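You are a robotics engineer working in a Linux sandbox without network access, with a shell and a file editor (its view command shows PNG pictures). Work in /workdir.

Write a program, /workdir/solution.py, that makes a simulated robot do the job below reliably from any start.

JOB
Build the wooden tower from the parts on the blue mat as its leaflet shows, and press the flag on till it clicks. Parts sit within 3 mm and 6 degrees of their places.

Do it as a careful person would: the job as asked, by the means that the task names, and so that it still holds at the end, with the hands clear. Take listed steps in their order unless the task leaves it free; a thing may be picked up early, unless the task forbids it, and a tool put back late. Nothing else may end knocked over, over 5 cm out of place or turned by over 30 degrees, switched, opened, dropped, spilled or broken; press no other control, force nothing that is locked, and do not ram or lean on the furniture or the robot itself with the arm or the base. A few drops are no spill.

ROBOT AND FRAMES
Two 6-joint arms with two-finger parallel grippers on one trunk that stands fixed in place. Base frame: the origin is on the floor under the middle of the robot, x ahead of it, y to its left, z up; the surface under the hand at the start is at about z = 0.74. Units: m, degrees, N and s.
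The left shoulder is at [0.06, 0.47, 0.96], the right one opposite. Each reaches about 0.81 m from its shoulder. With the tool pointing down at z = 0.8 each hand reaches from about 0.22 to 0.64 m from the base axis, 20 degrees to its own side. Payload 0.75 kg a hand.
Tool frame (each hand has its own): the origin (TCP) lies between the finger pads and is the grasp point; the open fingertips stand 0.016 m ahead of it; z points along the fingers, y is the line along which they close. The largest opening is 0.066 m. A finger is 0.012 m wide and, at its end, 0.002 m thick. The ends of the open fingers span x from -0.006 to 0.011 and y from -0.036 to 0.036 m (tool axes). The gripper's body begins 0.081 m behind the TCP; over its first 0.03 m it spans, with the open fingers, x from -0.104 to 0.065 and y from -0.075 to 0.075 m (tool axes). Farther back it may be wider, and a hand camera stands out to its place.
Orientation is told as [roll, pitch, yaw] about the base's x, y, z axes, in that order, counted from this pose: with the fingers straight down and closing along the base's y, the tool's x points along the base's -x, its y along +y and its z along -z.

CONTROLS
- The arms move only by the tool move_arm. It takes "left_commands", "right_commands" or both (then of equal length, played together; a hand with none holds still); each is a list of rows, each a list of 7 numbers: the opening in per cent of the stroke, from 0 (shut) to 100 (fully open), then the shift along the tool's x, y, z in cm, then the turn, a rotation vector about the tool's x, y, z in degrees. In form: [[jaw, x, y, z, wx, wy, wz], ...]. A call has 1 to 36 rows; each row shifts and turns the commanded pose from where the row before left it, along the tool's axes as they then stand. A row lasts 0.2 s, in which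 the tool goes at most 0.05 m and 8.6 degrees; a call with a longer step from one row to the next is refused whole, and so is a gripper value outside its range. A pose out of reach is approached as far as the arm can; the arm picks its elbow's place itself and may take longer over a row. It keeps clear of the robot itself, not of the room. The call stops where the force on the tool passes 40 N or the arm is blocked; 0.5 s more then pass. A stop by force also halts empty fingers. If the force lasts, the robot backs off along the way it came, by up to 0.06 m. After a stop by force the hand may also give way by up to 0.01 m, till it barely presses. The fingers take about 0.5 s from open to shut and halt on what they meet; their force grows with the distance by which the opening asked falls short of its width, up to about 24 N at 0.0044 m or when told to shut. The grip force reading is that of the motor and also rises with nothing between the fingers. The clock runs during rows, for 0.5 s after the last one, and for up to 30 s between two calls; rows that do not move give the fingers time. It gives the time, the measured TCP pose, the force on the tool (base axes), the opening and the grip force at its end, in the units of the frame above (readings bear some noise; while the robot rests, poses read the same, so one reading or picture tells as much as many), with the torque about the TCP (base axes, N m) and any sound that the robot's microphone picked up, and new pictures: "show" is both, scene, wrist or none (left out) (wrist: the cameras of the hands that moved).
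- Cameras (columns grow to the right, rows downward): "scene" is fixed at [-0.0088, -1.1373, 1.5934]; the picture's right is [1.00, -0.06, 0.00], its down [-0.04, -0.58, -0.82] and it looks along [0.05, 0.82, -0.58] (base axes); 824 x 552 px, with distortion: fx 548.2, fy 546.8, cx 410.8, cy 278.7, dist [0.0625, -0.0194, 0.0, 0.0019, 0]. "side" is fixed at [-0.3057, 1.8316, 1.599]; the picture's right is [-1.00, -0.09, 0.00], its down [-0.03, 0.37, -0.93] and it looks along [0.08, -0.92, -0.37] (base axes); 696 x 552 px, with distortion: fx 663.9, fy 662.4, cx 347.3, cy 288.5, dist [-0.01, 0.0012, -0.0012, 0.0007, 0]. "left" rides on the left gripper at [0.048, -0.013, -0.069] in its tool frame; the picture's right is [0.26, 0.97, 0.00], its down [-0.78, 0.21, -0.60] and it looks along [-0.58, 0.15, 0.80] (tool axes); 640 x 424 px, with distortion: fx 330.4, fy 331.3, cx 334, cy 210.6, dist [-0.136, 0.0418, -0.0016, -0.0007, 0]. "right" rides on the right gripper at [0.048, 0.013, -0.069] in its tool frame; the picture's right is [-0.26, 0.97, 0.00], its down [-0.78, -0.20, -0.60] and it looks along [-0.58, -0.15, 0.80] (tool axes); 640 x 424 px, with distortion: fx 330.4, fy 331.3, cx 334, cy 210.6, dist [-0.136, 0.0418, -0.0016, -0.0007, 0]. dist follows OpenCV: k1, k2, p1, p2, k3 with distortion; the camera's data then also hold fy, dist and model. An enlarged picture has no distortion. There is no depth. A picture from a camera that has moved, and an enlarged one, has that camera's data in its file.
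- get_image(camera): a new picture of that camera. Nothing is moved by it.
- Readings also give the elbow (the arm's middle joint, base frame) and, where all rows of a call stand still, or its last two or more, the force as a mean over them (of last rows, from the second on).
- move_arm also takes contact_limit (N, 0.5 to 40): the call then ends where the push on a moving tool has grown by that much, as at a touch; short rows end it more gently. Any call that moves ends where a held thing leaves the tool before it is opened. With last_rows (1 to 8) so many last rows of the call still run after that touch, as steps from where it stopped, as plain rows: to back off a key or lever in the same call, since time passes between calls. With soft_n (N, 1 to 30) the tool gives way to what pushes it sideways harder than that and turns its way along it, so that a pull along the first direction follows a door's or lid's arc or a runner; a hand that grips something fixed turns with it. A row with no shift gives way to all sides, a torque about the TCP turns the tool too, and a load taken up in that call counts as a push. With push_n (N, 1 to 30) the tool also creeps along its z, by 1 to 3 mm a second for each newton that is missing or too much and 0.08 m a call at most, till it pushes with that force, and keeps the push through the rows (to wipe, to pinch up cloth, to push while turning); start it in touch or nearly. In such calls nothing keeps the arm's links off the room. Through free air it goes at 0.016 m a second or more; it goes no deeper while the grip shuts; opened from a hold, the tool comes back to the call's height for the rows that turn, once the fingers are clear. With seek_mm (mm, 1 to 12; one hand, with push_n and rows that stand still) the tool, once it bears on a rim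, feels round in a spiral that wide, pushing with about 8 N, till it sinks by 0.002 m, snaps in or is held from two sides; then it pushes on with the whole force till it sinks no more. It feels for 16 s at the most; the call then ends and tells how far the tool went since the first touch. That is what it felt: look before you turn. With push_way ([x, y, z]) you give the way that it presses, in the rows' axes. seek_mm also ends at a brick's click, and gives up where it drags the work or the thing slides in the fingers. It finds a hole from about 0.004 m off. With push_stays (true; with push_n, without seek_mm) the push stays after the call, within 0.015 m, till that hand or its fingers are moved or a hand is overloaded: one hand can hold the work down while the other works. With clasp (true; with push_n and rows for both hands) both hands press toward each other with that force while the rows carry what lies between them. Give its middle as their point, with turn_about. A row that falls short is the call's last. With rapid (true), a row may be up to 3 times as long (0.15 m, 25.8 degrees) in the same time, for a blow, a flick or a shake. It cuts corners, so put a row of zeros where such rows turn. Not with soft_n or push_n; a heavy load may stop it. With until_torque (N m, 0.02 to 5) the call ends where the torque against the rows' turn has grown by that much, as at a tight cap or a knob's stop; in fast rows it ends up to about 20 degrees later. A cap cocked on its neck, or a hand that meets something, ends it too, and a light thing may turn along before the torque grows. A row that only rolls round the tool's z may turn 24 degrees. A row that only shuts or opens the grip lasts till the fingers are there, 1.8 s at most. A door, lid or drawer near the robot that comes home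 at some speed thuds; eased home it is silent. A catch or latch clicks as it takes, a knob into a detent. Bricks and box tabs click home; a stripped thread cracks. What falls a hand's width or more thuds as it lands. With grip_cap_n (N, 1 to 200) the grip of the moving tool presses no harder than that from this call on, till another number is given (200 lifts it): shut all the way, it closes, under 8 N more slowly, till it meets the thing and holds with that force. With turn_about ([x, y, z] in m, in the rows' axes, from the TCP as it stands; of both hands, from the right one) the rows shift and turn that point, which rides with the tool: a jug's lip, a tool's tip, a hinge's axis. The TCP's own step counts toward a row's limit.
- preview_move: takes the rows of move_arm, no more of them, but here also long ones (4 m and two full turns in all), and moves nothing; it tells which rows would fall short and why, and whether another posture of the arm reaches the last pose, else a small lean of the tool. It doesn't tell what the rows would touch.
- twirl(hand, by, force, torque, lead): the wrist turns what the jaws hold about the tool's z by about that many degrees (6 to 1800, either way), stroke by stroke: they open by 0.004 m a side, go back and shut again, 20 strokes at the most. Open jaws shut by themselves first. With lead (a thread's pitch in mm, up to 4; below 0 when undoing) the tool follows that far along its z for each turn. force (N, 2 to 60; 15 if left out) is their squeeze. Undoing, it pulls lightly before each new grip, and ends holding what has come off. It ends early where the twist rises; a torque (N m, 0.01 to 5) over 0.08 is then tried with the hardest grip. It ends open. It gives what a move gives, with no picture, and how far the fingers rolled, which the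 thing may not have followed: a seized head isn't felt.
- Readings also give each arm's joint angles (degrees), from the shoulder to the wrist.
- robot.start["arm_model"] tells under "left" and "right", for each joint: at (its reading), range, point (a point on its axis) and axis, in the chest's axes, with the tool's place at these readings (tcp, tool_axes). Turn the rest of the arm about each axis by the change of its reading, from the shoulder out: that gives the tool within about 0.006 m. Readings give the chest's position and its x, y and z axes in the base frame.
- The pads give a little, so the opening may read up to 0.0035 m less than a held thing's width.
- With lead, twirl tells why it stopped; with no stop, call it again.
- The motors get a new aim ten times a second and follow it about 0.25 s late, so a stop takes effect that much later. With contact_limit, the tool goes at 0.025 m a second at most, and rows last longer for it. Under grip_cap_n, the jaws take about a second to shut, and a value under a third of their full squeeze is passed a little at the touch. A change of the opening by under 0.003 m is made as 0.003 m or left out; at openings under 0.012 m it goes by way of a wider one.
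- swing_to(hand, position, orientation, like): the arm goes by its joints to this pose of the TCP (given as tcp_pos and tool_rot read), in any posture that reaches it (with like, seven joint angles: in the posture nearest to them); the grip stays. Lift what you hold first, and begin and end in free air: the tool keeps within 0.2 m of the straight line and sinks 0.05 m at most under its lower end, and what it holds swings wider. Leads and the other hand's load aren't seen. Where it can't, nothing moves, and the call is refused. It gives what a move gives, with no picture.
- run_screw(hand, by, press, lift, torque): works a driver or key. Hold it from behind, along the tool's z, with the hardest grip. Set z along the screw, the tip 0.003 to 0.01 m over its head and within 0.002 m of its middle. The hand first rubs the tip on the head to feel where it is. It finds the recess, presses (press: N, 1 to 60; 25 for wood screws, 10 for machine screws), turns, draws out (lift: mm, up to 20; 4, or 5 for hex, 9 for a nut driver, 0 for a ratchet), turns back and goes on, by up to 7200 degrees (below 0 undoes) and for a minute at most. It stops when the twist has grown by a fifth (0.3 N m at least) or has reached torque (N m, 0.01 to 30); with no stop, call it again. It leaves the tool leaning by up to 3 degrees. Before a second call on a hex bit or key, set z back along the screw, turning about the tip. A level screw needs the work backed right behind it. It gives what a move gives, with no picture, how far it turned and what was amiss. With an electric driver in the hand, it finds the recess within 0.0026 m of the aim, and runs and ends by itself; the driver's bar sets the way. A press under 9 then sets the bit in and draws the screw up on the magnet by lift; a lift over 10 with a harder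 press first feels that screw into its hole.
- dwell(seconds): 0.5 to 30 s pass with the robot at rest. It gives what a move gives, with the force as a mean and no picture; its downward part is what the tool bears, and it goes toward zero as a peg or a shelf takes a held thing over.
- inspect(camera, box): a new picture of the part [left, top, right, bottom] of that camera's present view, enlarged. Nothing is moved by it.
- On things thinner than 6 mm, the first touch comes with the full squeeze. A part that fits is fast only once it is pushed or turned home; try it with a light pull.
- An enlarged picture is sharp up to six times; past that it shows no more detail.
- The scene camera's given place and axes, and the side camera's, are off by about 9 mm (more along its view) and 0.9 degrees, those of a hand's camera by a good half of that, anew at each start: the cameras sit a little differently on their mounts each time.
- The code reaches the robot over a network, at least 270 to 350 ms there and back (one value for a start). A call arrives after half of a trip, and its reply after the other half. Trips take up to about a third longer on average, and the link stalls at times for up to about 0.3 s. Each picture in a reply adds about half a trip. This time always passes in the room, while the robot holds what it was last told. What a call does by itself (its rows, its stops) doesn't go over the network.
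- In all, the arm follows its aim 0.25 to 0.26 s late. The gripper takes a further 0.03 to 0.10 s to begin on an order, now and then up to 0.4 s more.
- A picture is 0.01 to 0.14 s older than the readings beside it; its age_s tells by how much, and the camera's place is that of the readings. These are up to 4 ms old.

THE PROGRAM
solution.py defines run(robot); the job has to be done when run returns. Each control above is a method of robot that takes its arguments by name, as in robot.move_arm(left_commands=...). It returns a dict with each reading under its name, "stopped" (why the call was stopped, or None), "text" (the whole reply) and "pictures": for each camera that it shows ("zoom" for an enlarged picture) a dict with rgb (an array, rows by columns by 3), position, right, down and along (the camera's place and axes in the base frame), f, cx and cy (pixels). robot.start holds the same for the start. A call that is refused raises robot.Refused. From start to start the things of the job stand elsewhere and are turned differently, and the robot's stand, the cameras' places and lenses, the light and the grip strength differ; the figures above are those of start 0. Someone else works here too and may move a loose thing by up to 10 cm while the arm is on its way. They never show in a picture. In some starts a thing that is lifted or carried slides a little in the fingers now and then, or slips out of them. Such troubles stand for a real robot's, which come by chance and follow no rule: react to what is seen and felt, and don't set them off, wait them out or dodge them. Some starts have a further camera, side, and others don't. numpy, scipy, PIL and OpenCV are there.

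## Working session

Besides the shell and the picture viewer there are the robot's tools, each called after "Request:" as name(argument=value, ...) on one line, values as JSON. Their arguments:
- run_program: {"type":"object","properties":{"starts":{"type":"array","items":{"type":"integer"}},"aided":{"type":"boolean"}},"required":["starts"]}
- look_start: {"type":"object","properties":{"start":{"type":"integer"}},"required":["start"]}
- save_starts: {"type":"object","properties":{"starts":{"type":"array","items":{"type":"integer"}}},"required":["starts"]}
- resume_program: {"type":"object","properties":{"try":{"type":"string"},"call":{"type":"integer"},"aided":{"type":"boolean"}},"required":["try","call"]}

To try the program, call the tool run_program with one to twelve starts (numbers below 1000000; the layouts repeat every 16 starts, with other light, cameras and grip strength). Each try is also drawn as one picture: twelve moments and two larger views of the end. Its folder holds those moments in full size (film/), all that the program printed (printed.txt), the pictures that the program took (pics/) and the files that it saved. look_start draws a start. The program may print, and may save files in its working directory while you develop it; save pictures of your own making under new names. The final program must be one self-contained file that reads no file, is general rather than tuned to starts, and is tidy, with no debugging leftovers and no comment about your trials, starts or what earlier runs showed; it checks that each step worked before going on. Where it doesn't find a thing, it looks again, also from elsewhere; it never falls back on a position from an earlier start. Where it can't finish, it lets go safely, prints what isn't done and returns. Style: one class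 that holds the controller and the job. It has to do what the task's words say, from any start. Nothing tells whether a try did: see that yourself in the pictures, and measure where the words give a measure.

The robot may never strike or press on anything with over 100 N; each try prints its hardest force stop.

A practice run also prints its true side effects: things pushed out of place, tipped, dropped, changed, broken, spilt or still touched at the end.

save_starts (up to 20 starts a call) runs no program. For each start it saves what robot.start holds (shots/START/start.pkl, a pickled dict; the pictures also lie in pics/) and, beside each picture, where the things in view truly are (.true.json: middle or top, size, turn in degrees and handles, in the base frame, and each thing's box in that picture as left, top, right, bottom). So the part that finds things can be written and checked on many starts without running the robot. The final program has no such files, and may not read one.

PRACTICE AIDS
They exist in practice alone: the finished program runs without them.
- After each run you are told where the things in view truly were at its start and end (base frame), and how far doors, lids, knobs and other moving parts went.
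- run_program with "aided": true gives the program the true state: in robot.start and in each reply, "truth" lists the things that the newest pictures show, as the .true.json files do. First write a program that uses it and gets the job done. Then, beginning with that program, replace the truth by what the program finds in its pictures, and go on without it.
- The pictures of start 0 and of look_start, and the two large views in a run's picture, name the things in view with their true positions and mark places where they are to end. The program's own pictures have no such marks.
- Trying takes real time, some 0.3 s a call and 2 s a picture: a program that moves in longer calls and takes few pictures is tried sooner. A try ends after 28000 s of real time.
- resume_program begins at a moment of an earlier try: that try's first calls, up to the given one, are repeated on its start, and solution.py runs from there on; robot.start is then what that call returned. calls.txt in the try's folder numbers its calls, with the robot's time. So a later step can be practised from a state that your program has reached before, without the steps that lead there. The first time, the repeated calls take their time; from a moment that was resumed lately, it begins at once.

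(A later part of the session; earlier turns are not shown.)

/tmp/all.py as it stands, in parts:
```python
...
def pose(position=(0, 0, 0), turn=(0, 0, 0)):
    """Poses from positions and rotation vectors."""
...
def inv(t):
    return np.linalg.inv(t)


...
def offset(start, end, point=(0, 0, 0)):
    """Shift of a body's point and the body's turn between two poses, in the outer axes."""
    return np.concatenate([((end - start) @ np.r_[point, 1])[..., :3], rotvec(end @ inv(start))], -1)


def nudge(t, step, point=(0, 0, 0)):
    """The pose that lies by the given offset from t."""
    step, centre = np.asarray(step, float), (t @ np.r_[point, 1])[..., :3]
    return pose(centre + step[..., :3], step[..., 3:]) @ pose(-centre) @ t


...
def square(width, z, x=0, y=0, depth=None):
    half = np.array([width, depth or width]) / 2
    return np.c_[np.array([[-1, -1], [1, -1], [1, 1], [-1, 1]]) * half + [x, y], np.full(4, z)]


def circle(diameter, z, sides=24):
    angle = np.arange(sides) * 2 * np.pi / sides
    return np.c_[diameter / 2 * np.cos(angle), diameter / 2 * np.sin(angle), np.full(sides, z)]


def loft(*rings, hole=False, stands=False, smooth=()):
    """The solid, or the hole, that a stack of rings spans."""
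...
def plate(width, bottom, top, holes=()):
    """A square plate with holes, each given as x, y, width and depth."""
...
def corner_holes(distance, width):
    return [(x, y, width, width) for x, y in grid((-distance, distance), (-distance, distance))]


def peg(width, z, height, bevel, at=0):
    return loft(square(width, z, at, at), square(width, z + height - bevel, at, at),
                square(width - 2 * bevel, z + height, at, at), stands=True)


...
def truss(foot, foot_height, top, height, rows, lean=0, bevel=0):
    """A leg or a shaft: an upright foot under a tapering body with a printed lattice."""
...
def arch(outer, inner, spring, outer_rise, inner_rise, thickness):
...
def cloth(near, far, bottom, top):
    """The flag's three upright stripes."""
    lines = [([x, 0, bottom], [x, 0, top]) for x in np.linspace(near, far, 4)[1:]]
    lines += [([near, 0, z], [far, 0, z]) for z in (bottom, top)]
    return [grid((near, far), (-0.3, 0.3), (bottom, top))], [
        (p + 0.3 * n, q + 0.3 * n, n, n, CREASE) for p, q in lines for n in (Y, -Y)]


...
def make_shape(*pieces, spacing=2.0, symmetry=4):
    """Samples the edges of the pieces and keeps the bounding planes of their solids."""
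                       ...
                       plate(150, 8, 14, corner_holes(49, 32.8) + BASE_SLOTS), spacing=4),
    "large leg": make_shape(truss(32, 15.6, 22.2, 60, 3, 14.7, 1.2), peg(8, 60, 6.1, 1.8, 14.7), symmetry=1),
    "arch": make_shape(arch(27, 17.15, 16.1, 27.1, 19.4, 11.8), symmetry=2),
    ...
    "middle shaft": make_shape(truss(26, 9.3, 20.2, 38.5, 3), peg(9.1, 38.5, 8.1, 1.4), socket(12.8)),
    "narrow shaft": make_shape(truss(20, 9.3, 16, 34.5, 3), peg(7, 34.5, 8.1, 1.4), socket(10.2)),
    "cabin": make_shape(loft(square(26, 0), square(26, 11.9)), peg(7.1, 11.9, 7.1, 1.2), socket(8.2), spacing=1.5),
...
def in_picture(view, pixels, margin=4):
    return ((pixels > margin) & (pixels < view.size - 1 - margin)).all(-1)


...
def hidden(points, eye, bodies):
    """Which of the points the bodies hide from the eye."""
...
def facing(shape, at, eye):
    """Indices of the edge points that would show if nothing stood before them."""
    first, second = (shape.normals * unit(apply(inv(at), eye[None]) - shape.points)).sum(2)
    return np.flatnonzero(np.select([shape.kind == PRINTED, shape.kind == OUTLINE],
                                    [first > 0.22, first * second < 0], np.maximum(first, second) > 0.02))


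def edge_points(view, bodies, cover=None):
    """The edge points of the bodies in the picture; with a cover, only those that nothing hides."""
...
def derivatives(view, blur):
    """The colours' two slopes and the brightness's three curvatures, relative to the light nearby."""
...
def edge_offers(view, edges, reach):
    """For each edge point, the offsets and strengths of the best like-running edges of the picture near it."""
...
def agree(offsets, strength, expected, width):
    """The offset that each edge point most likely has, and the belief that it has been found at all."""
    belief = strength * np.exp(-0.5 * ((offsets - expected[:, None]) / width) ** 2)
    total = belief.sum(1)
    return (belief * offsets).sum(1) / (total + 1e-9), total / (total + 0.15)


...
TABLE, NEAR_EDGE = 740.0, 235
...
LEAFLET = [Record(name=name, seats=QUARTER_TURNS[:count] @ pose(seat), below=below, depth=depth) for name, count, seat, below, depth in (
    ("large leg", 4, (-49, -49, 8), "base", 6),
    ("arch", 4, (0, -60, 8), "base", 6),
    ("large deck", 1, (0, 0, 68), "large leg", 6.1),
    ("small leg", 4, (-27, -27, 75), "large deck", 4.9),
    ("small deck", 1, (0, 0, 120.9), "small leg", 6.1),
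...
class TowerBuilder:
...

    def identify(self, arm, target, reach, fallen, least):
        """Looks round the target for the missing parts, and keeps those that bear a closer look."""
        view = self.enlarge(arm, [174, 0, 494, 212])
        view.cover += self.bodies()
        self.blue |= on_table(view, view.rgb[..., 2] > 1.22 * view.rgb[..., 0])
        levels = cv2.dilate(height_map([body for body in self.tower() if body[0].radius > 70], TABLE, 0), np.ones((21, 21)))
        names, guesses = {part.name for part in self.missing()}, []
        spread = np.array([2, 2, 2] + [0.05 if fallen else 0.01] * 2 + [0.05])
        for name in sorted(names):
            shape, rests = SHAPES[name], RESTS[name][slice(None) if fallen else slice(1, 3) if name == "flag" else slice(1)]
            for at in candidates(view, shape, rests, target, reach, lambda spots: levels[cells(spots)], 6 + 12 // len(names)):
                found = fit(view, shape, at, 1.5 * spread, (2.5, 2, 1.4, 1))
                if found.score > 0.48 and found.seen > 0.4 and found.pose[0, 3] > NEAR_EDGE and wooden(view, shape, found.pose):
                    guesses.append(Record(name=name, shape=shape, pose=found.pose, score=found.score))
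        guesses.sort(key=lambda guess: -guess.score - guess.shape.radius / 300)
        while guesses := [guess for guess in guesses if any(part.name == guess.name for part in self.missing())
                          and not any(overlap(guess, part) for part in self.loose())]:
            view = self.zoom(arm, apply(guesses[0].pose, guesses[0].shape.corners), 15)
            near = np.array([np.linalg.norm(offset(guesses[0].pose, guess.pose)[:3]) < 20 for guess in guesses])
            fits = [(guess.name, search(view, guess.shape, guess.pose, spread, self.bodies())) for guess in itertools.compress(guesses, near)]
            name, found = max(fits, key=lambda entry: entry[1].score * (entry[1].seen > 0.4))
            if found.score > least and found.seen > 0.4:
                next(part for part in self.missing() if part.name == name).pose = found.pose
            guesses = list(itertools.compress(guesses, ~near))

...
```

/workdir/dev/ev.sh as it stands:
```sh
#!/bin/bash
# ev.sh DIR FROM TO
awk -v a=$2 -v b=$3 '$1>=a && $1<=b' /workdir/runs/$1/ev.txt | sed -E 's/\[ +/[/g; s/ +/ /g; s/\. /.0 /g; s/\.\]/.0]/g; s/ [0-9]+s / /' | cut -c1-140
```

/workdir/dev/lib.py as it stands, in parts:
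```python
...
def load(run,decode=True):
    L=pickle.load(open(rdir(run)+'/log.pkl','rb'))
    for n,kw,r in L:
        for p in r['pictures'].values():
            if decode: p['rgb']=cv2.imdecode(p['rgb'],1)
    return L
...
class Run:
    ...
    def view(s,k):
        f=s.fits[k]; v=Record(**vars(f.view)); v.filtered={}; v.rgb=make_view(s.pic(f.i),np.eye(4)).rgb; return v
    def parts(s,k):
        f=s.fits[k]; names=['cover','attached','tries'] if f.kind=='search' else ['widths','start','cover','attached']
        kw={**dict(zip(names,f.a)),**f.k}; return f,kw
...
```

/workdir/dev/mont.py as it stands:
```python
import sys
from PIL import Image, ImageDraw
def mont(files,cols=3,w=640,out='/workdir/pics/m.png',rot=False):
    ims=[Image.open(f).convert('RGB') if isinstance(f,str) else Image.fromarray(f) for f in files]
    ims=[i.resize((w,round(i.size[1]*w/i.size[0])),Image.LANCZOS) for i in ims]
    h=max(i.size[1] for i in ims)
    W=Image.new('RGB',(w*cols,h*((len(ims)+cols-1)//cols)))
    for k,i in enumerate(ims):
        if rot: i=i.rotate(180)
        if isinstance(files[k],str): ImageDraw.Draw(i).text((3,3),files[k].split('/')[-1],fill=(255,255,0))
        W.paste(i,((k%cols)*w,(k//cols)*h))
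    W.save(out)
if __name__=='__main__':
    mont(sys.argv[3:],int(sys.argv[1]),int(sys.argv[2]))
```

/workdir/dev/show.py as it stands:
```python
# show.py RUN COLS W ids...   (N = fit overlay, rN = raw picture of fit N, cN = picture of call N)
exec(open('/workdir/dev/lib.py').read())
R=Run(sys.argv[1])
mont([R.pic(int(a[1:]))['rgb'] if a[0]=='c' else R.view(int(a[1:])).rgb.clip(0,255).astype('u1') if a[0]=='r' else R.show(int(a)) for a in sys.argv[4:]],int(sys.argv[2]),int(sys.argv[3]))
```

```bash
cd /workdir && (dev/ev.sh 020_start0 409 419; dev/ev.sh 020_start0 533 568;  dev/ev.sh 020_start0 610 622; dev/ev.sh 020_start2 475 500) | grep -v "check_held search\| sight [lr]\|-> \[" | sed -E 's/ F \[.*//' | cut -c1-100
```

```text
409 #181 check_held fit arch sc 0.69 seen 0.70 [0.3 -0.5 -0.3 0.8 -0.7 0.9]
409 #182 sight search base sc 0.77 seen 0.19 [-0.1 -0.4 0.8 0.0 -0.2 -0.1]
409 #183 sight fit base sc 0.84 seen 0.09 [-0.0 -0.1 -0.0 -0.0 -0.1 0.1]
409 insert left [318.0 -6.9 748.5] y-91.7 6
410 mv miss [0.7 -0.3 0.8 -0.1 -0.3 0.2]
411 mv miss [0.0 0.1 -0.1 -0.1 -0.0 0.0 ]
412 mv miss [0.6 0.3 0.9 -0.1 -0.1 0.0 ]
413 mv miss [-0.1 0.2 3.4 -0.0 0.0 0.1]
414 mv miss [0.4 -0.6 1.0 0.1 0.0 -0.1]
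415 mv miss [0.5 -0.6 1.8 -0.0 -0.1 0.2]
415 -> True
416 #185 check_held fit arch sc 0.72 seen 0.68 [0.4 0.0 -0.3 -0.1 -1.1 -0.3]
416 release left
418 mv miss [0.5 0.5 0.1 -0.1 -0.3 -0.1]
419 #186 check search arch sc 0.77 seen 0.67 [-0.6 -0.7 0.9 0.2 0.2 0.6]
419 RAISE RuntimeError('the arch has not stayed in its seat')
419 back_off
533 seat left small leg 
536 #237 check_held fit small leg sc 0.73 seen 0.75 [-0.0 0.0 0.0 -0.0 0.0 0.1]
536 #238 sight search base sc 0.74 seen 0.16 [0.3 -3.3 2.2 -0.5 0.1 -0.5]
536 #239 sight fit large deck sc 0.74 seen 0.38 [0.1 0.0 0.3 -0.0 -0.0 0.0 ]
536 insert left [406.4 16.1 817.3] y178.0 4.9
537 mv miss [0.5 0.2 0.7 0.1 -0.1 -0.2]
538 mv miss [0.9 0.2 -0.8 0.0 -0.2 0.2]
539 mv miss [-0.4 -0.4 0.2 -0.2 0.1 -0.1]
540 mv miss [1.0 -0.4 2.2 -0.3 -0.4 -0.1]
541 mv miss [-0.8 -1.7 2.6 -0.2 -0.1 -0.5]
542 mv miss [-1.0 -1.8 2.6 -0.1 -0.2 -0.5]
542 -> False
545 #241 check_held fit small leg sc 0.75 seen 0.75 [0.0 -0.0 -0.0 0.0 -0.0 0.0]
545 #242 sight search base sc 0.72 seen 0.17 [-0.5 1.2 0.5 -0.0 0.2 0.1]
545 #243 sight fit large deck sc 0.72 seen 0.35 [0.0 -0.0 0.3 -0.0 -0.2 0.0 ]
545 insert left [405.9 16.7 815.9] y178.1 4.9
546 mv miss [-0.5 -1.7 1.1 -0.1 -0.1 -0.5]
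547 mv miss [0.5 -0.3 0.9 -0.0 -0.3 0.2]
548 mv miss [-1.7 0.5 -1.8 0.3 0.3 -0.4]
549 mv miss [0.8 -1.9 4.0 -0.3 -0.3 -0.3]
550 mv miss [0.5 0.1 0.9 -0.2 -0.3 0.1]
551 mv miss [0.3 -1.1 3.5 -0.4 -0.2 0.0 ]
552 mv miss [-0.2 -1.4 3.9 -0.1 -0.1 -0.2]
553 mv miss [-0.2 -1.6 4.0 -0.4 -0.4 -0.3]
553 -> False
556 #245 check_held fit small leg sc 0.75 seen 0.75 [-0.0 0.0 0.0 -0.0 0.0 -0.0]
556 #246 sight search base sc 0.71 seen 0.16 [0.1 -0.2 0.4 0.1 0.3 -0.1]
556 #247 sight fit large deck sc 0.71 seen 0.34 [0.0 -0.0 0.3 -0.1 -0.3 0.0 ]
556 insert left [406.0 16.3 815.7] y178.0 4.9
557 mv miss [-1.4 -1.5 1.0 -0.1 0.2 -0.4]
558 mv miss [-0.2 -0.9 1.0 0.0 0.1 -0.4]
559 mv miss [0.9 -0.1 1.1 0.1 -0.2 -0.0 ]
560 mv miss [-0.1 0.2 -1.3 0.1 -0.1 -0.1]
561 mv miss [0.1 -0.2 2.8 -0.3 -0.2 -0.2]
562 mv miss [0.2 -0.5 2.1 0.2 -0.2 -0.1]
563 mv miss [-0.2 -0.6 0.7 0.3 -0.2 -0.2]
564 mv miss [-0.2 -0.5 1.5 0.0 -0.2 -0.1]
564 -> True
565 #249 check_held fit small leg sc 0.71 seen 0.75 [-0.0 0.0 0.0 -0.1 0.0 0.0 ]
565 release left
567 mv miss [0.7 -0.3 0.7 -0.2 -0.1 -0.3]
568 #250 check search small leg sc 0.78 seen 0.82 [0.1 -0.7 0.2 -0.9 -0.2 0.1]
568 CHECKPOINT 23 built 12
568 pick left small leg at [406.0 156.0] tilt 15 effort 2.8
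610 seat right wide shaft 
612 #270 check_held fit wide shaft sc 0.76 seen 0.90 [-0.0 0.0 0.0 -0.0 0.0 -0.0]
612 #271 sight search base sc 0.76 seen 0.12 [0.2 -0.5 1.3 0.1 -0.1 -0.1]
612 #272 sight fit small deck sc 0.76 seen 0.37 [0.2 -0.6 2.5 0.3 -0.3 -0.0 ]
612 insert right [377.8 -9.5 871.7] y-2.1 4.9
613 mv miss [-1.6 -1.4 -1.9 -0.5 0.4 -0.0 ]
614 mv miss [-1.1 -0.6 -0.9 -0.4 0.2 0.1]
615 mv miss [-0.6 -0.1 -0.5 -0.3 0.1 0.2]
616 mv miss [-0.5 -0.4 -1.3 -0.1 0.0 -0.0 ]
617 mv miss [-0.1 0.0 -0.3 -0.1 -0.1 -0.0 ]
617 -> True
618 #274 check_held fit wide shaft sc 0.72 seen 0.90 [0.0 -0.0 0.0 -0.0 0.0 0.0]
618 release right
620 mv miss [-1.1 0.2 1.4 0.1 -0.2 -0.1]
621 #275 check search wide shaft sc 0.80 seen 0.90 [-0.1 -0.2 -0.7 0.2 0.1 0.1]
621 RAISE RuntimeError('the wide shaft has not stayed in its seat')
621 back_off
622 CHECKPOINT 26 built 14
622 pick right wide shaft at [378.0 -9.0] tilt 10 effort 0.8
475 #207 check_held fit wide shaft sc 0.78 seen 0.88 [0.0 -0.0 0.0 0.0 0.0 0.0]
475 #208 sight search base sc 0.73 seen 0.13 [2.0 -0.9 1.2 -0.3 0.0 -0.1]
475 #209 sight fit small deck sc 0.77 seen 0.40 [-0.1 -0.0 0.4 0.1 -0.1 -0.1]
475 insert right [406.5 23.5 869.5] y-178.7 4.9
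476 mv miss [-0.1 -1.1 0.3 0.1 0.2 -0.3]
477 mv miss [0.4 -1.3 0.1 0.1 -0.0 -0.4]
478 mv miss [1.0 -0.8 -2.0 -0.0 -0.0 -0.2]
479 mv miss [1.5 0.4 5.1 0.6 -0.6 -0.1]
480 mv miss [-0.5 -1.1 -1.7 -0.3 0.3 -0.1]
481 mv miss [0.5 0.7 2.6 0.3 -0.2 0.1]
482 mv miss [-0.5 -0.7 -2.2 -0.0 0.1 -0.0 ]
483 mv miss [-0.4 -0.1 2.5 0.2 0.0 -0.0 ]
484 mv miss [-0.1 -0.4 2.6 0.1 -0.2 -0.0 ]
485 mv miss [0.3 -0.9 2.4 0.1 -0.1 0.0 ]
485 -> False
488 #211 check_held fit wide shaft sc 0.83 seen 0.82 [-0.1 -0.0 -0.0 0.1 -0.1 -0.0 ]
488 #212 sight search base sc 0.74 seen 0.13 [-1.2 0.7 0.8 -0.4 0.5 -0.1]
488 #213 sight fit small deck sc 0.79 seen 0.42 [0.0 0.0 0.2 0.1 -0.2 -0.1]
488 insert right [406.4 24.4 868.9] y-178.8 4.9
489 mv miss [-0.6 -2.2 -0.9 -0.4 0.3 -0.0 ]
490 mv miss [-0.8 -1.0 -2.4 -0.2 0.5 0.2]
491 mv miss [0.7 -1.1 0.3 -0.1 -0.0 0.1]
492 mv miss [1.4 -0.2 -0.5 0.1 -0.2 -0.1]
493 mv miss [0.8 -0.8 -0.6 -0.1 -0.0 -0.0 ]
494 mv miss [0.6 -0.6 -0.5 -0.1 0.0 -0.1]
495 mv miss [-0.4 -0.5 -0.3 -0.0 -0.1 -0.1]
496 mv miss [-0.2 0.1 1.4 0.2 -0.0 -0.2]
496 -> True
497 #215 check_held fit wide shaft sc 0.84 seen 0.82 [-0.0 -0.0 0.0 0.0 -0.0 0.0]
497 release right
499 mv miss [0.0 0.3 2.4 0.4 -0.5 0.3]
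500 #216 check search wide shaft sc 0.81 seen 0.94 [0.2 0.1 -0.3 -0.1 -0.1 0.0 ]
500 CHECKPOINT 20 built 15
500 pick right middle shaft at [403.0 -129.0] tilt 20 effort 1.8
```

```bash
cd /workdir && python3 dev/show.py 20.0 2 720 272 r272 239 181 311 r311
```

```text
(no output)
```

View /workdir/pics/m.png

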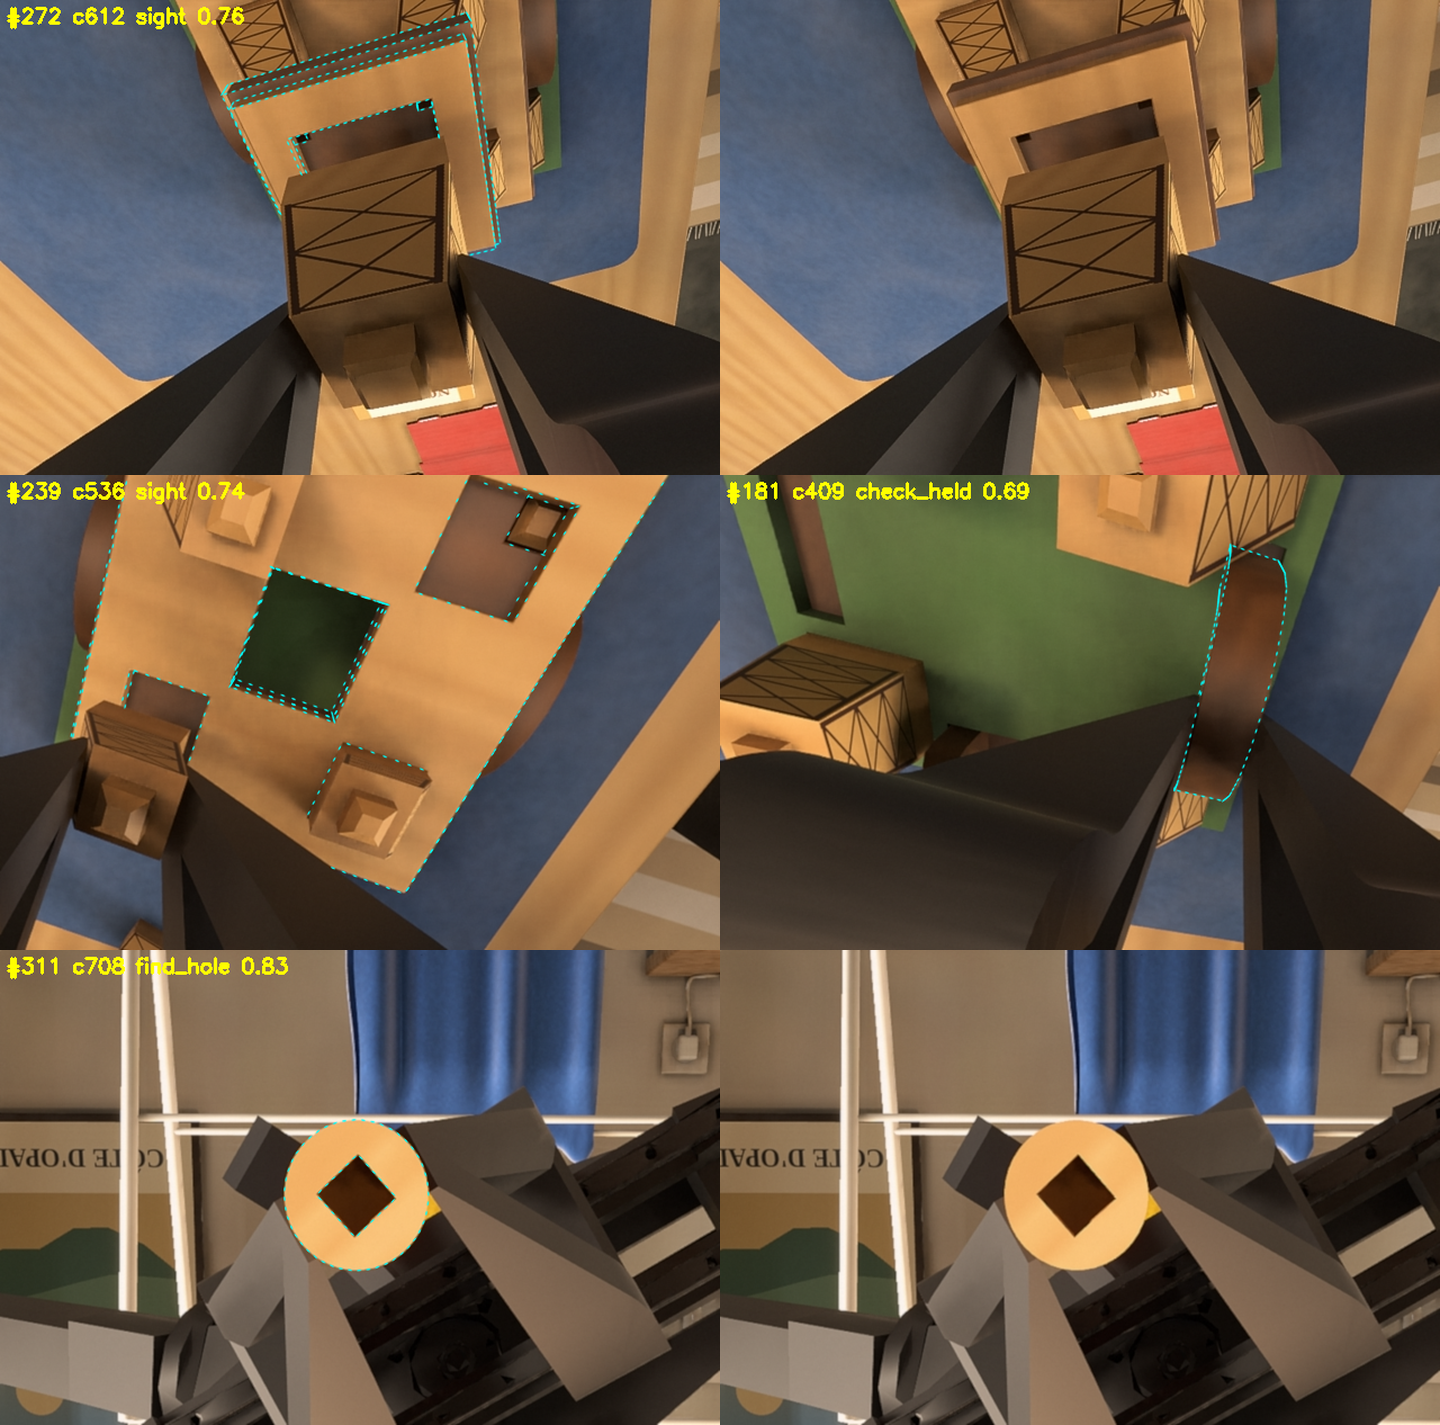

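```bash
cd /workdir && cat > dev/refine.py <<'E'
# refine.py RUNS... : bundle fit of shape dimensions on logged close views
exec(open('/workdir/dev/lib.py').read())
def slots(l,w): return [(60,0,w,l),(-60,0,w,l),(0,60,l,w),(0,-60,l,w)]
M={
'base':(lambda a,b,c,d,e,f,g,h:(loft(square(a-2*h,0),square(a,h),square(a,g)),plate(a,g,b,corner_holes(c,d)+slots(e,f))),[150,14,49,32.8,54.8,12.8,8,1.3],4),
'large leg':(lambda f,fh,t,h,l,pw,ph,pb:(truss(f,fh,t,h,3,l,1.2),peg(pw,h,ph,pb,l)),[32,15.6,22.2,60,14.7,8,6.1,1.8],2),
'arch':(lambda o,i,s,a,b,t:(arch(o,i,s,a,b,t),),[27,17.15,16.1,27.1,19.4,11.8],2),
'large deck':(lambda a,b,c,d,e,f,g,h,w:(plate(a,0,b,corner_holes(c,d)+[(0,0,w,w)]),plate(e,b,f,corner_holes(g,h)+[(0,0,w,w)])),[100,7,34.2,9.6,96,11.9,27,20.8,26],3),
'small leg':(lambda f,fh,t,h,l,pw,ph,pb:(truss(f,fh,t,h,3,l,1.2),peg(pw,h,ph,pb,l)),[20,13.3,14.1,45.9,8.8,7,6.1,1.8],2),
'small deck':(lambda a,b,c,d,e,f,w:(plate(a,0,b,corner_holes(c,d)),plate(e,b,f,[(0,0,w,w)])),[58,7,18.1,8.3,54,11.9,35],2),
'wide shaft':(lambda f,fh,t,h,pw,ph,pb:(truss(f,fh,t,h,2,0,1.2),peg(pw,h,ph,pb)),[34,13.2,26.1,41.9,12,8,1.4],2),
'middle shaft':(lambda f,fh,t,h,pw,ph,pb:(truss(f,fh,t,h,3),peg(pw,h,ph,pb)),[26,9.3,20.2,38.5,9.1,8.1,1.4],2),
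'narrow shaft':(lambda f,fh,t,h,pw,ph,pb:(truss(f,fh,t,h,3),peg(pw,h,ph,pb)),[20,9.3,16,34.5,7,8.1,1.4],2),
'cabin':(lambda a,h,pw,ph,pb:(loft(square(a,0),square(a,h)),peg(pw,h,ph,pb)),[26,11.9,7.1,7.1,1.2],1.5),
'dome':(lambda a,b,c,d,e,f,p,q,r,s:(loft(circle(a,0),circle(a,b),circle(c,d),circle(e,f),smooth=(1,2)),loft(circle(p,f,12),circle(p,q,12),circle(r,s,12),stands=True)),[19,9.8,17.1,13.9,12,17,5,22,3.2,23],1.2),
'flag':(lambda a,b,c,p,t,f,lo,hi:(loft(circle(a,0),circle(a,b),circle(p,c),smooth=(2,)),cloth(1.2,f,lo,hi),loft(circle(p,c-.1,12),circle(p,t,12),smooth=(0,1))),[14,10.2,12.5,2.1,36.6,19.7,23.2,35.7],1.2),
}
def pts(name,p):
    ed=[e for piece in M[name][0](*p) for e in piece[1]]; return np.array([[e[0],e[1]] for e in ed])
def model(name,p):
    sh=make_shape(*M[name][0](*p),spacing=M[name][2]); E=pts(name,p)
    counts=np.maximum(1,np.round(np.linalg.norm(E[:,1]-E[:,0],axis=1)/M[name][2])).astype(int); edge=np.repeat(np.arange(len(counts)),counts); share=np.concatenate([(np.arange(c)+.5)/c for c in counts])[:,None]
    D=[]
    for k in range(len(p)):
        d=(pts(name,p+1e-4*np.eye(len(p))[k])-E)/1e-4; D.append(d[edge,0]*(1-share)+d[edge,1]*share)
    return sh,np.array(D)
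obs={n:[] for n in M}; SEATZ={s.name:s.seats[0][2,3] for s in LEAFLET}; SEATZ['base']=0
for run in sys.argv[1:]:
    R=Run(run); cnt={}
    for k,f in enumerate(R.fits):
        n=SHID[id(f.shape)]
        if f.r.score<.62 or (f.ctx,f.kind) not in(('check','search'),('sight','fit'),('check_held','fit'),('identify','search')): continue
        z=f.r.pose[2,3]-TABLE; zz=None
        if f.ctx!='check_held':
            if f.r.pose[2,2]<.99: zz=None
            elif abs(z)<5 and (f.ctx!='sight' or n=='base') and (SEATZ[n]>10 or abs(z)<3.5): zz=0
            elif abs(z-SEATZ[n])<4: zz=SEATZ[n]
            else: continue
        cnt[n,f.ctx]=cnt.get((n,f.ctx),0)+1
        if cnt[n,f.ctx]>4: continue
        v=R.view(k); derivatives(v,1.2); kw=R.parts(k)[1]
        obs[n].append(Record(v=v,at=f.r.pose,z=zz,ctx=f.ctx,cover=v.cover+list(kw.get('cover',()))+[(s,f.r.pose@t) for s,t in kw.get('attached',())]))
        obs[n][-1].v.rgb=None
for name,O in obs.items():
    if not O: continue
    p0=np.array(M[name][1],float); p=p0.copy(); n=len(p)
    for it in range(7):
        sh,D=model(name,p); H=np.eye(n)/.6**2; g=(p0-p)/.6**2; back=[]; res=[]
        for o in O:
            idx=facing(sh,o.at,o.v.eye); e0=edge_points(o.v,[(sh,o.at)]); keep=in_picture(o.v,e0.pixels); keep[keep]=~hidden(e0.points[keep],o.v.eye,[(sh,o.at)]+o.cover)
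            e=Record(**{k:v[keep] for k,v in vars(e0).items()}); idx=idx[keep]; width=[2,2,1.5,1.5,1,1,1][it]
            off,bel=agree(*edge_offers(o.v,e,3*width),np.zeros(len(idx)),width)
            A=np.c_[e.slope,np.cross(e.points-o.at[:3,3],e.slope)]; B=np.einsum('kij,ij->ik',D[:,idx]@o.at[:3,:3].T,e.slope); w=bel*e.weight*.15
            P=np.diag(np.array([5,5,5,.1,.1,.1])**-2.); pull=np.zeros(6)
            if o.z is not None:
                sz=2.5 if o.ctx=='identify' else .8; P=np.diag(np.array([5,5,sz,.008,.008,.1])**-2.); pull=P@np.r_[0,0,TABLE+.2+o.z-o.at[2,3],np.cross(o.at[:3,2],Z)]
            AA=A.T*w@A+P; AB=A.T*w@B; a=A.T*w@off+pull; S=np.linalg.solve(AA,np.c_[AB,a])
            H+=B.T*w@B-AB.T@S[:,:n]; g+=B.T*w@off-AB.T@S[:,n]; back.append(S); res.append(np.average(off**2,weights=w))
        dp=1.4*np.linalg.solve(H,g)*(it>0); p+=dp
        for o,S in zip(O,back): o.at=nudge(o.at,1.4*S[:,n]-S[:,:n]@dp)
    print(name,len(O),'\n old',p0,'\n new',p,'\n sd ',np.sqrt(np.diag(np.linalg.inv(H))),'z %.2f'%np.mean([o.at[2,3]-TABLE-o.z for o in O if o.z is not None and o.ctx!='identify'] or [0]),flush=True)
E
time python3 dev/refine.py 20.0 20.2
```

```text
base 12 
 old [150.   14.   49.   32.8  54.8  12.8   8.    1.3] 
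 new [149.8   14.18  48.99  32.76  54.87  12.77   8.49   1.72] 
 sd  [0.12 0.22 0.05 0.08 0.14 0.07 0.23 0.37] z 0.36
large leg 26 
 old [32.  15.6 22.2 60.  14.7  8.   6.1  1.8] 
 new [32.06 15.44 22.28 60.02 14.86  8.12  6.11  1.84] 
 sd  [0.07 0.12 0.06 0.2  0.07 0.05 0.06 0.04] z 0.39
arch 21 
 old [27.   17.15 16.1  27.1  19.4  11.8 ] 
 new [26.96 17.2  16.13 26.97 19.3  11.86] 
 sd  [0.09 0.11 0.33 0.34 0.37 0.05] z 0.46
large deck 18 
 old [100.    7.   34.2   9.6  96.   11.9  27.   20.8  26. ] 
 new [100.24   6.89  34.12   9.45  96.37  11.86  27.12  20.86  26.2 ] 
 sd  [0.18 0.15 0.11 0.21 0.17 0.14 0.05 0.05 0.06] z 0.37
small leg 26 
 old [20.  13.3 14.1 45.9  8.8  7.   6.1  1.8] 
 new [19.87 13.31 14.12 46.2   8.93  7.07  6.09  1.82] 
 sd  [0.06 0.12 0.04 0.18 0.05 0.04 0.06 0.04] z 0.34
small deck 14 
 old [58.   7.  18.1  8.3 54.  11.9 35. ] 
 new [58.24  6.86 18.17  8.59 54.27 11.73 35.05] 
 sd  [0.12 0.12 0.18 0.36 0.11 0.12 0.08] z 0.36
wide shaft 17 
 old [34.  13.2 26.1 41.9 12.   8.   1.4] 
 new [33.97 12.74 26.17 42.09 12.08  8.09  1.42] 
 sd  [0.1  0.17 0.07 0.21 0.05 0.07 0.03] z 0.28
middle shaft 16 
 old [26.   9.3 20.2 38.5  9.1  8.1  1.4] 
 new [26.14  9.04 20.18 38.22  9.1   8.09  1.42] 
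 sd  [0.09 0.14 0.06 0.2  0.05 0.08 0.04] z 0.39
narrow shaft 18 
 old [20.   9.3 16.  34.5  7.   8.1  1.4] 
 new [19.79  8.98 16.08 34.35  7.07  8.02  1.41] 
 sd  [0.08 0.14 0.05 0.19 0.04 0.08 0.04] z 0.21
cabin 19 
 old [26.  11.9  7.1  7.1  1.2] 
 new [25.89 11.75  7.13  7.25  1.22] 
 sd  [0.06 0.1  0.04 0.08 0.03] z 0.30
dome 8 
 old [19.   9.8 17.1 13.9 12.  17.   5.  22.   3.2 23. ] 
 new [19.15  9.94 17.19 13.79 12.13 16.95  5.11 21.87  3.33 22.9 ] 
 sd  [0.11 0.39 0.28 0.38 0.07 0.23 0.07 0.28 0.08 0.27] z 0.30
flag 11 
 old [14.  10.2 12.5  2.1 36.6 19.7 23.2 35.7] 
 new [13.97 10.28 13.45  2.02 36.4  19.33 23.47 35.88] 
 sd  [0.1  0.09 0.14 0.05 0.21 0.2  0.15 0.2 ] z 0.00
real	0m20.682s
user	0m18.341s
sys	0m2.330s
```

```bash
cd /workdir && python3 - <<'E'
exec(open('/workdir/dev/lib.py').read())
for run in ('20.0','20.2'):
  R=Run(run)
  for k,f in enumerate(R.fits):
    d=offset(f.guess,f.r.pose,f.shape.centre)*U
    if f.ctx=='check_held' and f.kind=='search' and (abs(d[:3]).max()>1.5 or abs(d[3:]).max()>3 or f.r.score<.65): print(run,k,f.i,SHID[id(f.shape)],'%.2f'%f.r.score,d.round(1))
    if f.ctx=='check' and (abs(d[:3]).max()>4.5 or abs(d[3:]).max()>3 or f.r.score<.68): print(run,'check',k,f.i,SHID[id(f.shape)],'%.2f'%f.r.score,d.round(1))
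E
cat runs/011_start0/printed.txt | cut -c1-200 | grep -i -B3 -A3 "left the tool" | head -20; python3 - <<'E'
exec(open('/workdir/dev/lib.py').read())
L=load(11,False)
for i,(n,kw,r) in enumerate(L):
    if r['stopped'] or 'heard' in r:
        print(i,n,r['stopped'],r.get('heard'))
        for j in range(i-3,i+1):
            n,kw,r=L[j]
            if n=='move_arm':
                h=[k for k in kw if 'commands' in k][0][:-9]; print('  ',j,h,len(kw[h+'_commands']),np.round(kw[h+'_commands'][0],1),r[h+'_tcp_pos'],r[h+'_tool_rot'],r[h+'_width'],r[h+'_grip_force'],r['time'])
E
```

```text
20.0 check 68 115 large leg 0.81 [-0.3 -5.4  2.9 -0.5 -0.3 -0.1]
20.0 check 88 177 middle shaft 0.80 [-1.3 -2.4  4.6  0.3  0.3  0.1]
20.0 123 277 large leg 0.78 [-0.1  1.9 -0.1  2.1  0.1 -0.1]
20.0 153 342 arch 0.63 [ 0.5  0.3 -0.4 -1.1 -0.8  0.1]
20.0 162 364 arch 0.71 [-0.2 -0.2  1.6  0.2 -3.8 -0.3]
20.0 176 397 arch 0.78 [-2.2  0.4  1.3 -0.7 -0.8  0.4]
20.0 203 459 arch 0.79 [ 2.4  0.9  1.5 -1.8  0.5  1.1]
20.0 285 650 middle shaft 0.77 [ 0.7  1.1  3.3 -0.  -0.7 -0.3]
20.0 293 669 narrow shaft 0.78 [-0.   0.6  1.9 -0.4 -0.4  0.2]
20.2 check 46 79 arch 0.79 [-1.  -3.3  4.7 -0.4  0.3 -0.1]
20.2 check 51 94 arch 0.81 [-0.7 -2.7  5.5 -0.2  0.3  0.1]
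20.2 check 58 121 large leg 0.78 [ 0.5 -5.3  3.3 -0.6 -0.4  0.2]
20.2 113 255 arch 0.79 [ 0.4 -0.   0.3  0.  -3.5 -0. ]
20.2 check 124 284 arch 0.79 [-0.5 -2.6  4.9 -0.   0.3 -0. ]
20.2 130 298 arch 0.67 [-0.7  0.2  0.1 -0.2  3.6  0.1]
20.2 132 301 arch 0.75 [ 0.7 -0.2 -0.2  0.2 -4.1  0. ]
20.2 152 347 arch 0.81 [-0.4 -0.2 -1.2 -0.3  3.1  0.2]
20.2 check 172 393 small leg 0.78 [ 0.  -5.5  1.  -0.3  0.3  0.5]
20.2 210 488 wide shaft 0.83 [-0.3  0.   0.4  0.1 -5.8 -0. ]
20.2 check 331 773 cabin 0.82 [-0.8  0.  -3.2 -0.2  3.3 -0.3]
144 move_arm stopped in row 6 (right hand): the held thing left the tool; the commanded pose is now the measured one None
   142 right 6 [80.2 -0.1  0.2 -0.2 -0.2 -0.3  0.2] [0.5727, -0.2939, 0.7596] [3.2, 0.8, -2.7] 0.0528 0.0 371.0
   143 right 2 [ 0.  0. -0.  0.  0.  0. -0.] [0.573, -0.2938, 0.7592] [3.2, 1.0, -2.7] 0.0364 23.9 372.5
   144 right 7 [ 0.  -0.2  0.4 -1.  -0.2 -0.7 -0.4] [0.572, -0.2946, 0.8378] [2.9, 1.6, -2.2] 0.0 17.7 375.2
```

```bash
cd /workdir && grep -n "def main" -A45 runs/013_start0/solution.py | cut -c1-220 | tail -32; tail -n 22 runs/013_start0/printed.txt | cut -c1-200
```

```text
673-    H,ok=pick(b,arm,'base',B,g,20,0); zoom(b,arm,[(bs,B)]); B=b.tool(arm)@H
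674-    goal=pose([505,-90,740]); ok=b.stroke(arm,goal@inv(H),6,learn=False); print('drag',ok,offset(goal,b.tool(arm)@H)*U,b.reading['right_wrist_force'],arm.opening)
675-    v=zoom(b,arm,[(bs,b.tool(arm)@H)]); f=search(v,bs,b.tool(arm)@H,[4,4,1.5,.007,.007,.05]); print(f.score,offset(b.tool(arm)@H,f.pose)*U)
676-    b.grip(arm,20); b.stroke(arm,pose(100*Z)@b.tool(arm),20); arm.jaw=FULL_OPENING
677-    B=flat(look_at(b,arm,'base',f.pose,10,(260,)),4); print(B[:3,3],heading(B)/DEG)
678-    A=flat(look_at(b,arm,'arch',pose([374,-262,740])),2)
679-    H,ok=pick(b,arm,'arch',A,graspat((0,0,36),0),28); sh=SHAPES['arch']; seat=pose([0,-60,8])
680-    def measure(tag):
681-        nonlocal H,B
682-        P=b.tool(arm)@H; v=zoom(b,arm,[(sh,P)],45); f=search(v,sh,P,[1.5,1.5,1.5,.03,.03,.03],cover=[(bs,B)]); H=inv(b.tool(arm))@f.pose
683-        g=search(v,bs,B,[2,2,1.5,.006,.006,.01],cover=[(sh,f.pose)]); d=offset(B,g.pose)*U; B=g.pose; e=offset(np.eye(4),inv(B@seat)@f.pose)*U
684-        print('   %s %.2f %.2f'%(tag,f.score,g.score),e,'base moved',d[[0,1,2,5]]); return e
685-    def rel(): return offset(np.eye(4),inv(B@seat)@b.tool(arm)@H)*U
686-    def at(p,r=(0,0,0)): return B@seat@pose(p,np.array(r)*DEG)@inv(H)
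687-    b.travel(arm,at([0,0,60]))
688-    for trial,(mode,dx,dy) in enumerate([(m,x,y) for x,y in((0,0),(1,-1),(-1,-1),(-1,1),(1,1)) for m in 'STW']):
689-        print('trial',trial,mode,dx,dy); b.stroke(arm,at([0,0,20]),10); b.stroke(arm,at([0,0,10]),6); measure('hover')
690-        if mode=='S':
691-            b.stroke(arm,at([dx,dy,7]),6); print('   before',rel())
692-            r=b.note(robot.move_arm(right_commands=[[0]*7]*2,push_n=6,seek_mm=3)); print('   ',r['stopped'],r['text'][:260]); arm.aim=arm.q
693-        if mode=='W':
694-            b.stroke(arm,at([dx,dy,7]),6); print('   before',rel()); k=np.arange(24); a=k*2*np.pi/8; r=1.2+.6*(k>7)
695-            P=np.array([at([dx+x,dy+y,4]) for x,y in zip(r*np.cos(a),r*np.sin(a))]+[at([dx,dy,3])]); b.follow(arm,b.joints(arm,P),learn=False)
696-        if mode=='T':
697-            def corner(x,y,z,share):
698-                c=np.array([27,5.9,0]); return B@seat@pose(c+[x+dx,y+dy,z])@pose(turn=share*np.array([-12,3.5,0])*DEG)@pose(-c)@inv(H)
699-            b.stroke(arm,corner(-1.5,-1.5,9,1),6); print('   before',rel())
700-            P=np.array([corner(*e) for e in[(-1.5,-1.5,7,1),(-1.5,-1.5,4.5,1),(-1.5,-1.5,4.2,1),(0,0,4,1),(1.5,1.5,3.8,1),(2,2,3.5,.75),(2,2,3.2,.5),(2,2,3,.25),(1.5,1.5,2.5,0),(0,0,2,0)]]); b.follow(arm,b.joints(arm
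701-        print('   after',rel(),b.reading['right_wrist_force']); measure('end')
702-        if mode=='S': b.anchor(arm)
703-        if not b.stroke(arm,pose(12*Z)@b.tool(arm),6): break
704-    b.stroke(arm,at([0,0,30])); b.travel(arm,pose(40*Z)@A@inv(H)); b.stroke(arm,A@inv(H)); b.grip(arm,28); b.stroke(arm,pose(100*Z)@b.tool(arm),20)
    stopped in row 2 (right hand): it sank and bears again, or is held from two sides; the commanded pose is now the measured one time: 287.3
left_tcp_pos: [0.3543, 0.4766, 1.0753]
left_tool_rot: [2.0, 0.1, 0.1]
left_wrist_force: [0.8, -0.3, 0.3]
left_mean force: [0.06, -0.03, -0.03]
left_ft_torque: [0.01, 0.02, 0.01]
left_width: 0.0661
left_grip_force: 0.1
left_joint angles: [0.1, -12.2
   after [ 0.53  0.14 -0.67  0.69 -0.83  0.34] [2.8, 2.3, 1.6]
   end 0.82 0.83 [ 0.31  0.04 -0.2   0.31 -1.36  0.52] base moved [ 0.14 -0.23 -0.3  -0.17]
trial 13 T 1 1
   hover 0.82 0.82 [-0.34  0.66  9.61  0.3   0.8   0.3 ] base moved [-0.62 -0.2   0.27 -0.05]
   before [ -0.99  -0.31  11.15 -11.92   3.58  -0.17]
   after [ 2.68  2.47  4.44  0.13 -0.28  0.08] [12.0, 9.0, -1.8]
   end 0.85 0.84 [ 0.69  0.38  4.43 -0.22  0.4  -0.57] base moved [ 1.06  1.74 -0.06  0.64]
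trial 14 W 1 1
   hover 0.82 0.83 [-0.15 -1.05  8.47 -0.36  0.45  0.09] base moved [ 0.07 -0.25  0.31 -0.06]
   before [ 0.26 -0.98  5.78 -0.41  0.3  -0.01]
   after [ 1.35  0.51  1.77  0.05 -0.16  0.03] [1.6, 0.2, 3.4]
   end 0.82 0.83 [ 0.69  0.5   2.14  0.2  -0.63 -0.  ] base moved [ 0.54  0.14 -0.18  0.06]
real time 307 s, 150 calls
```

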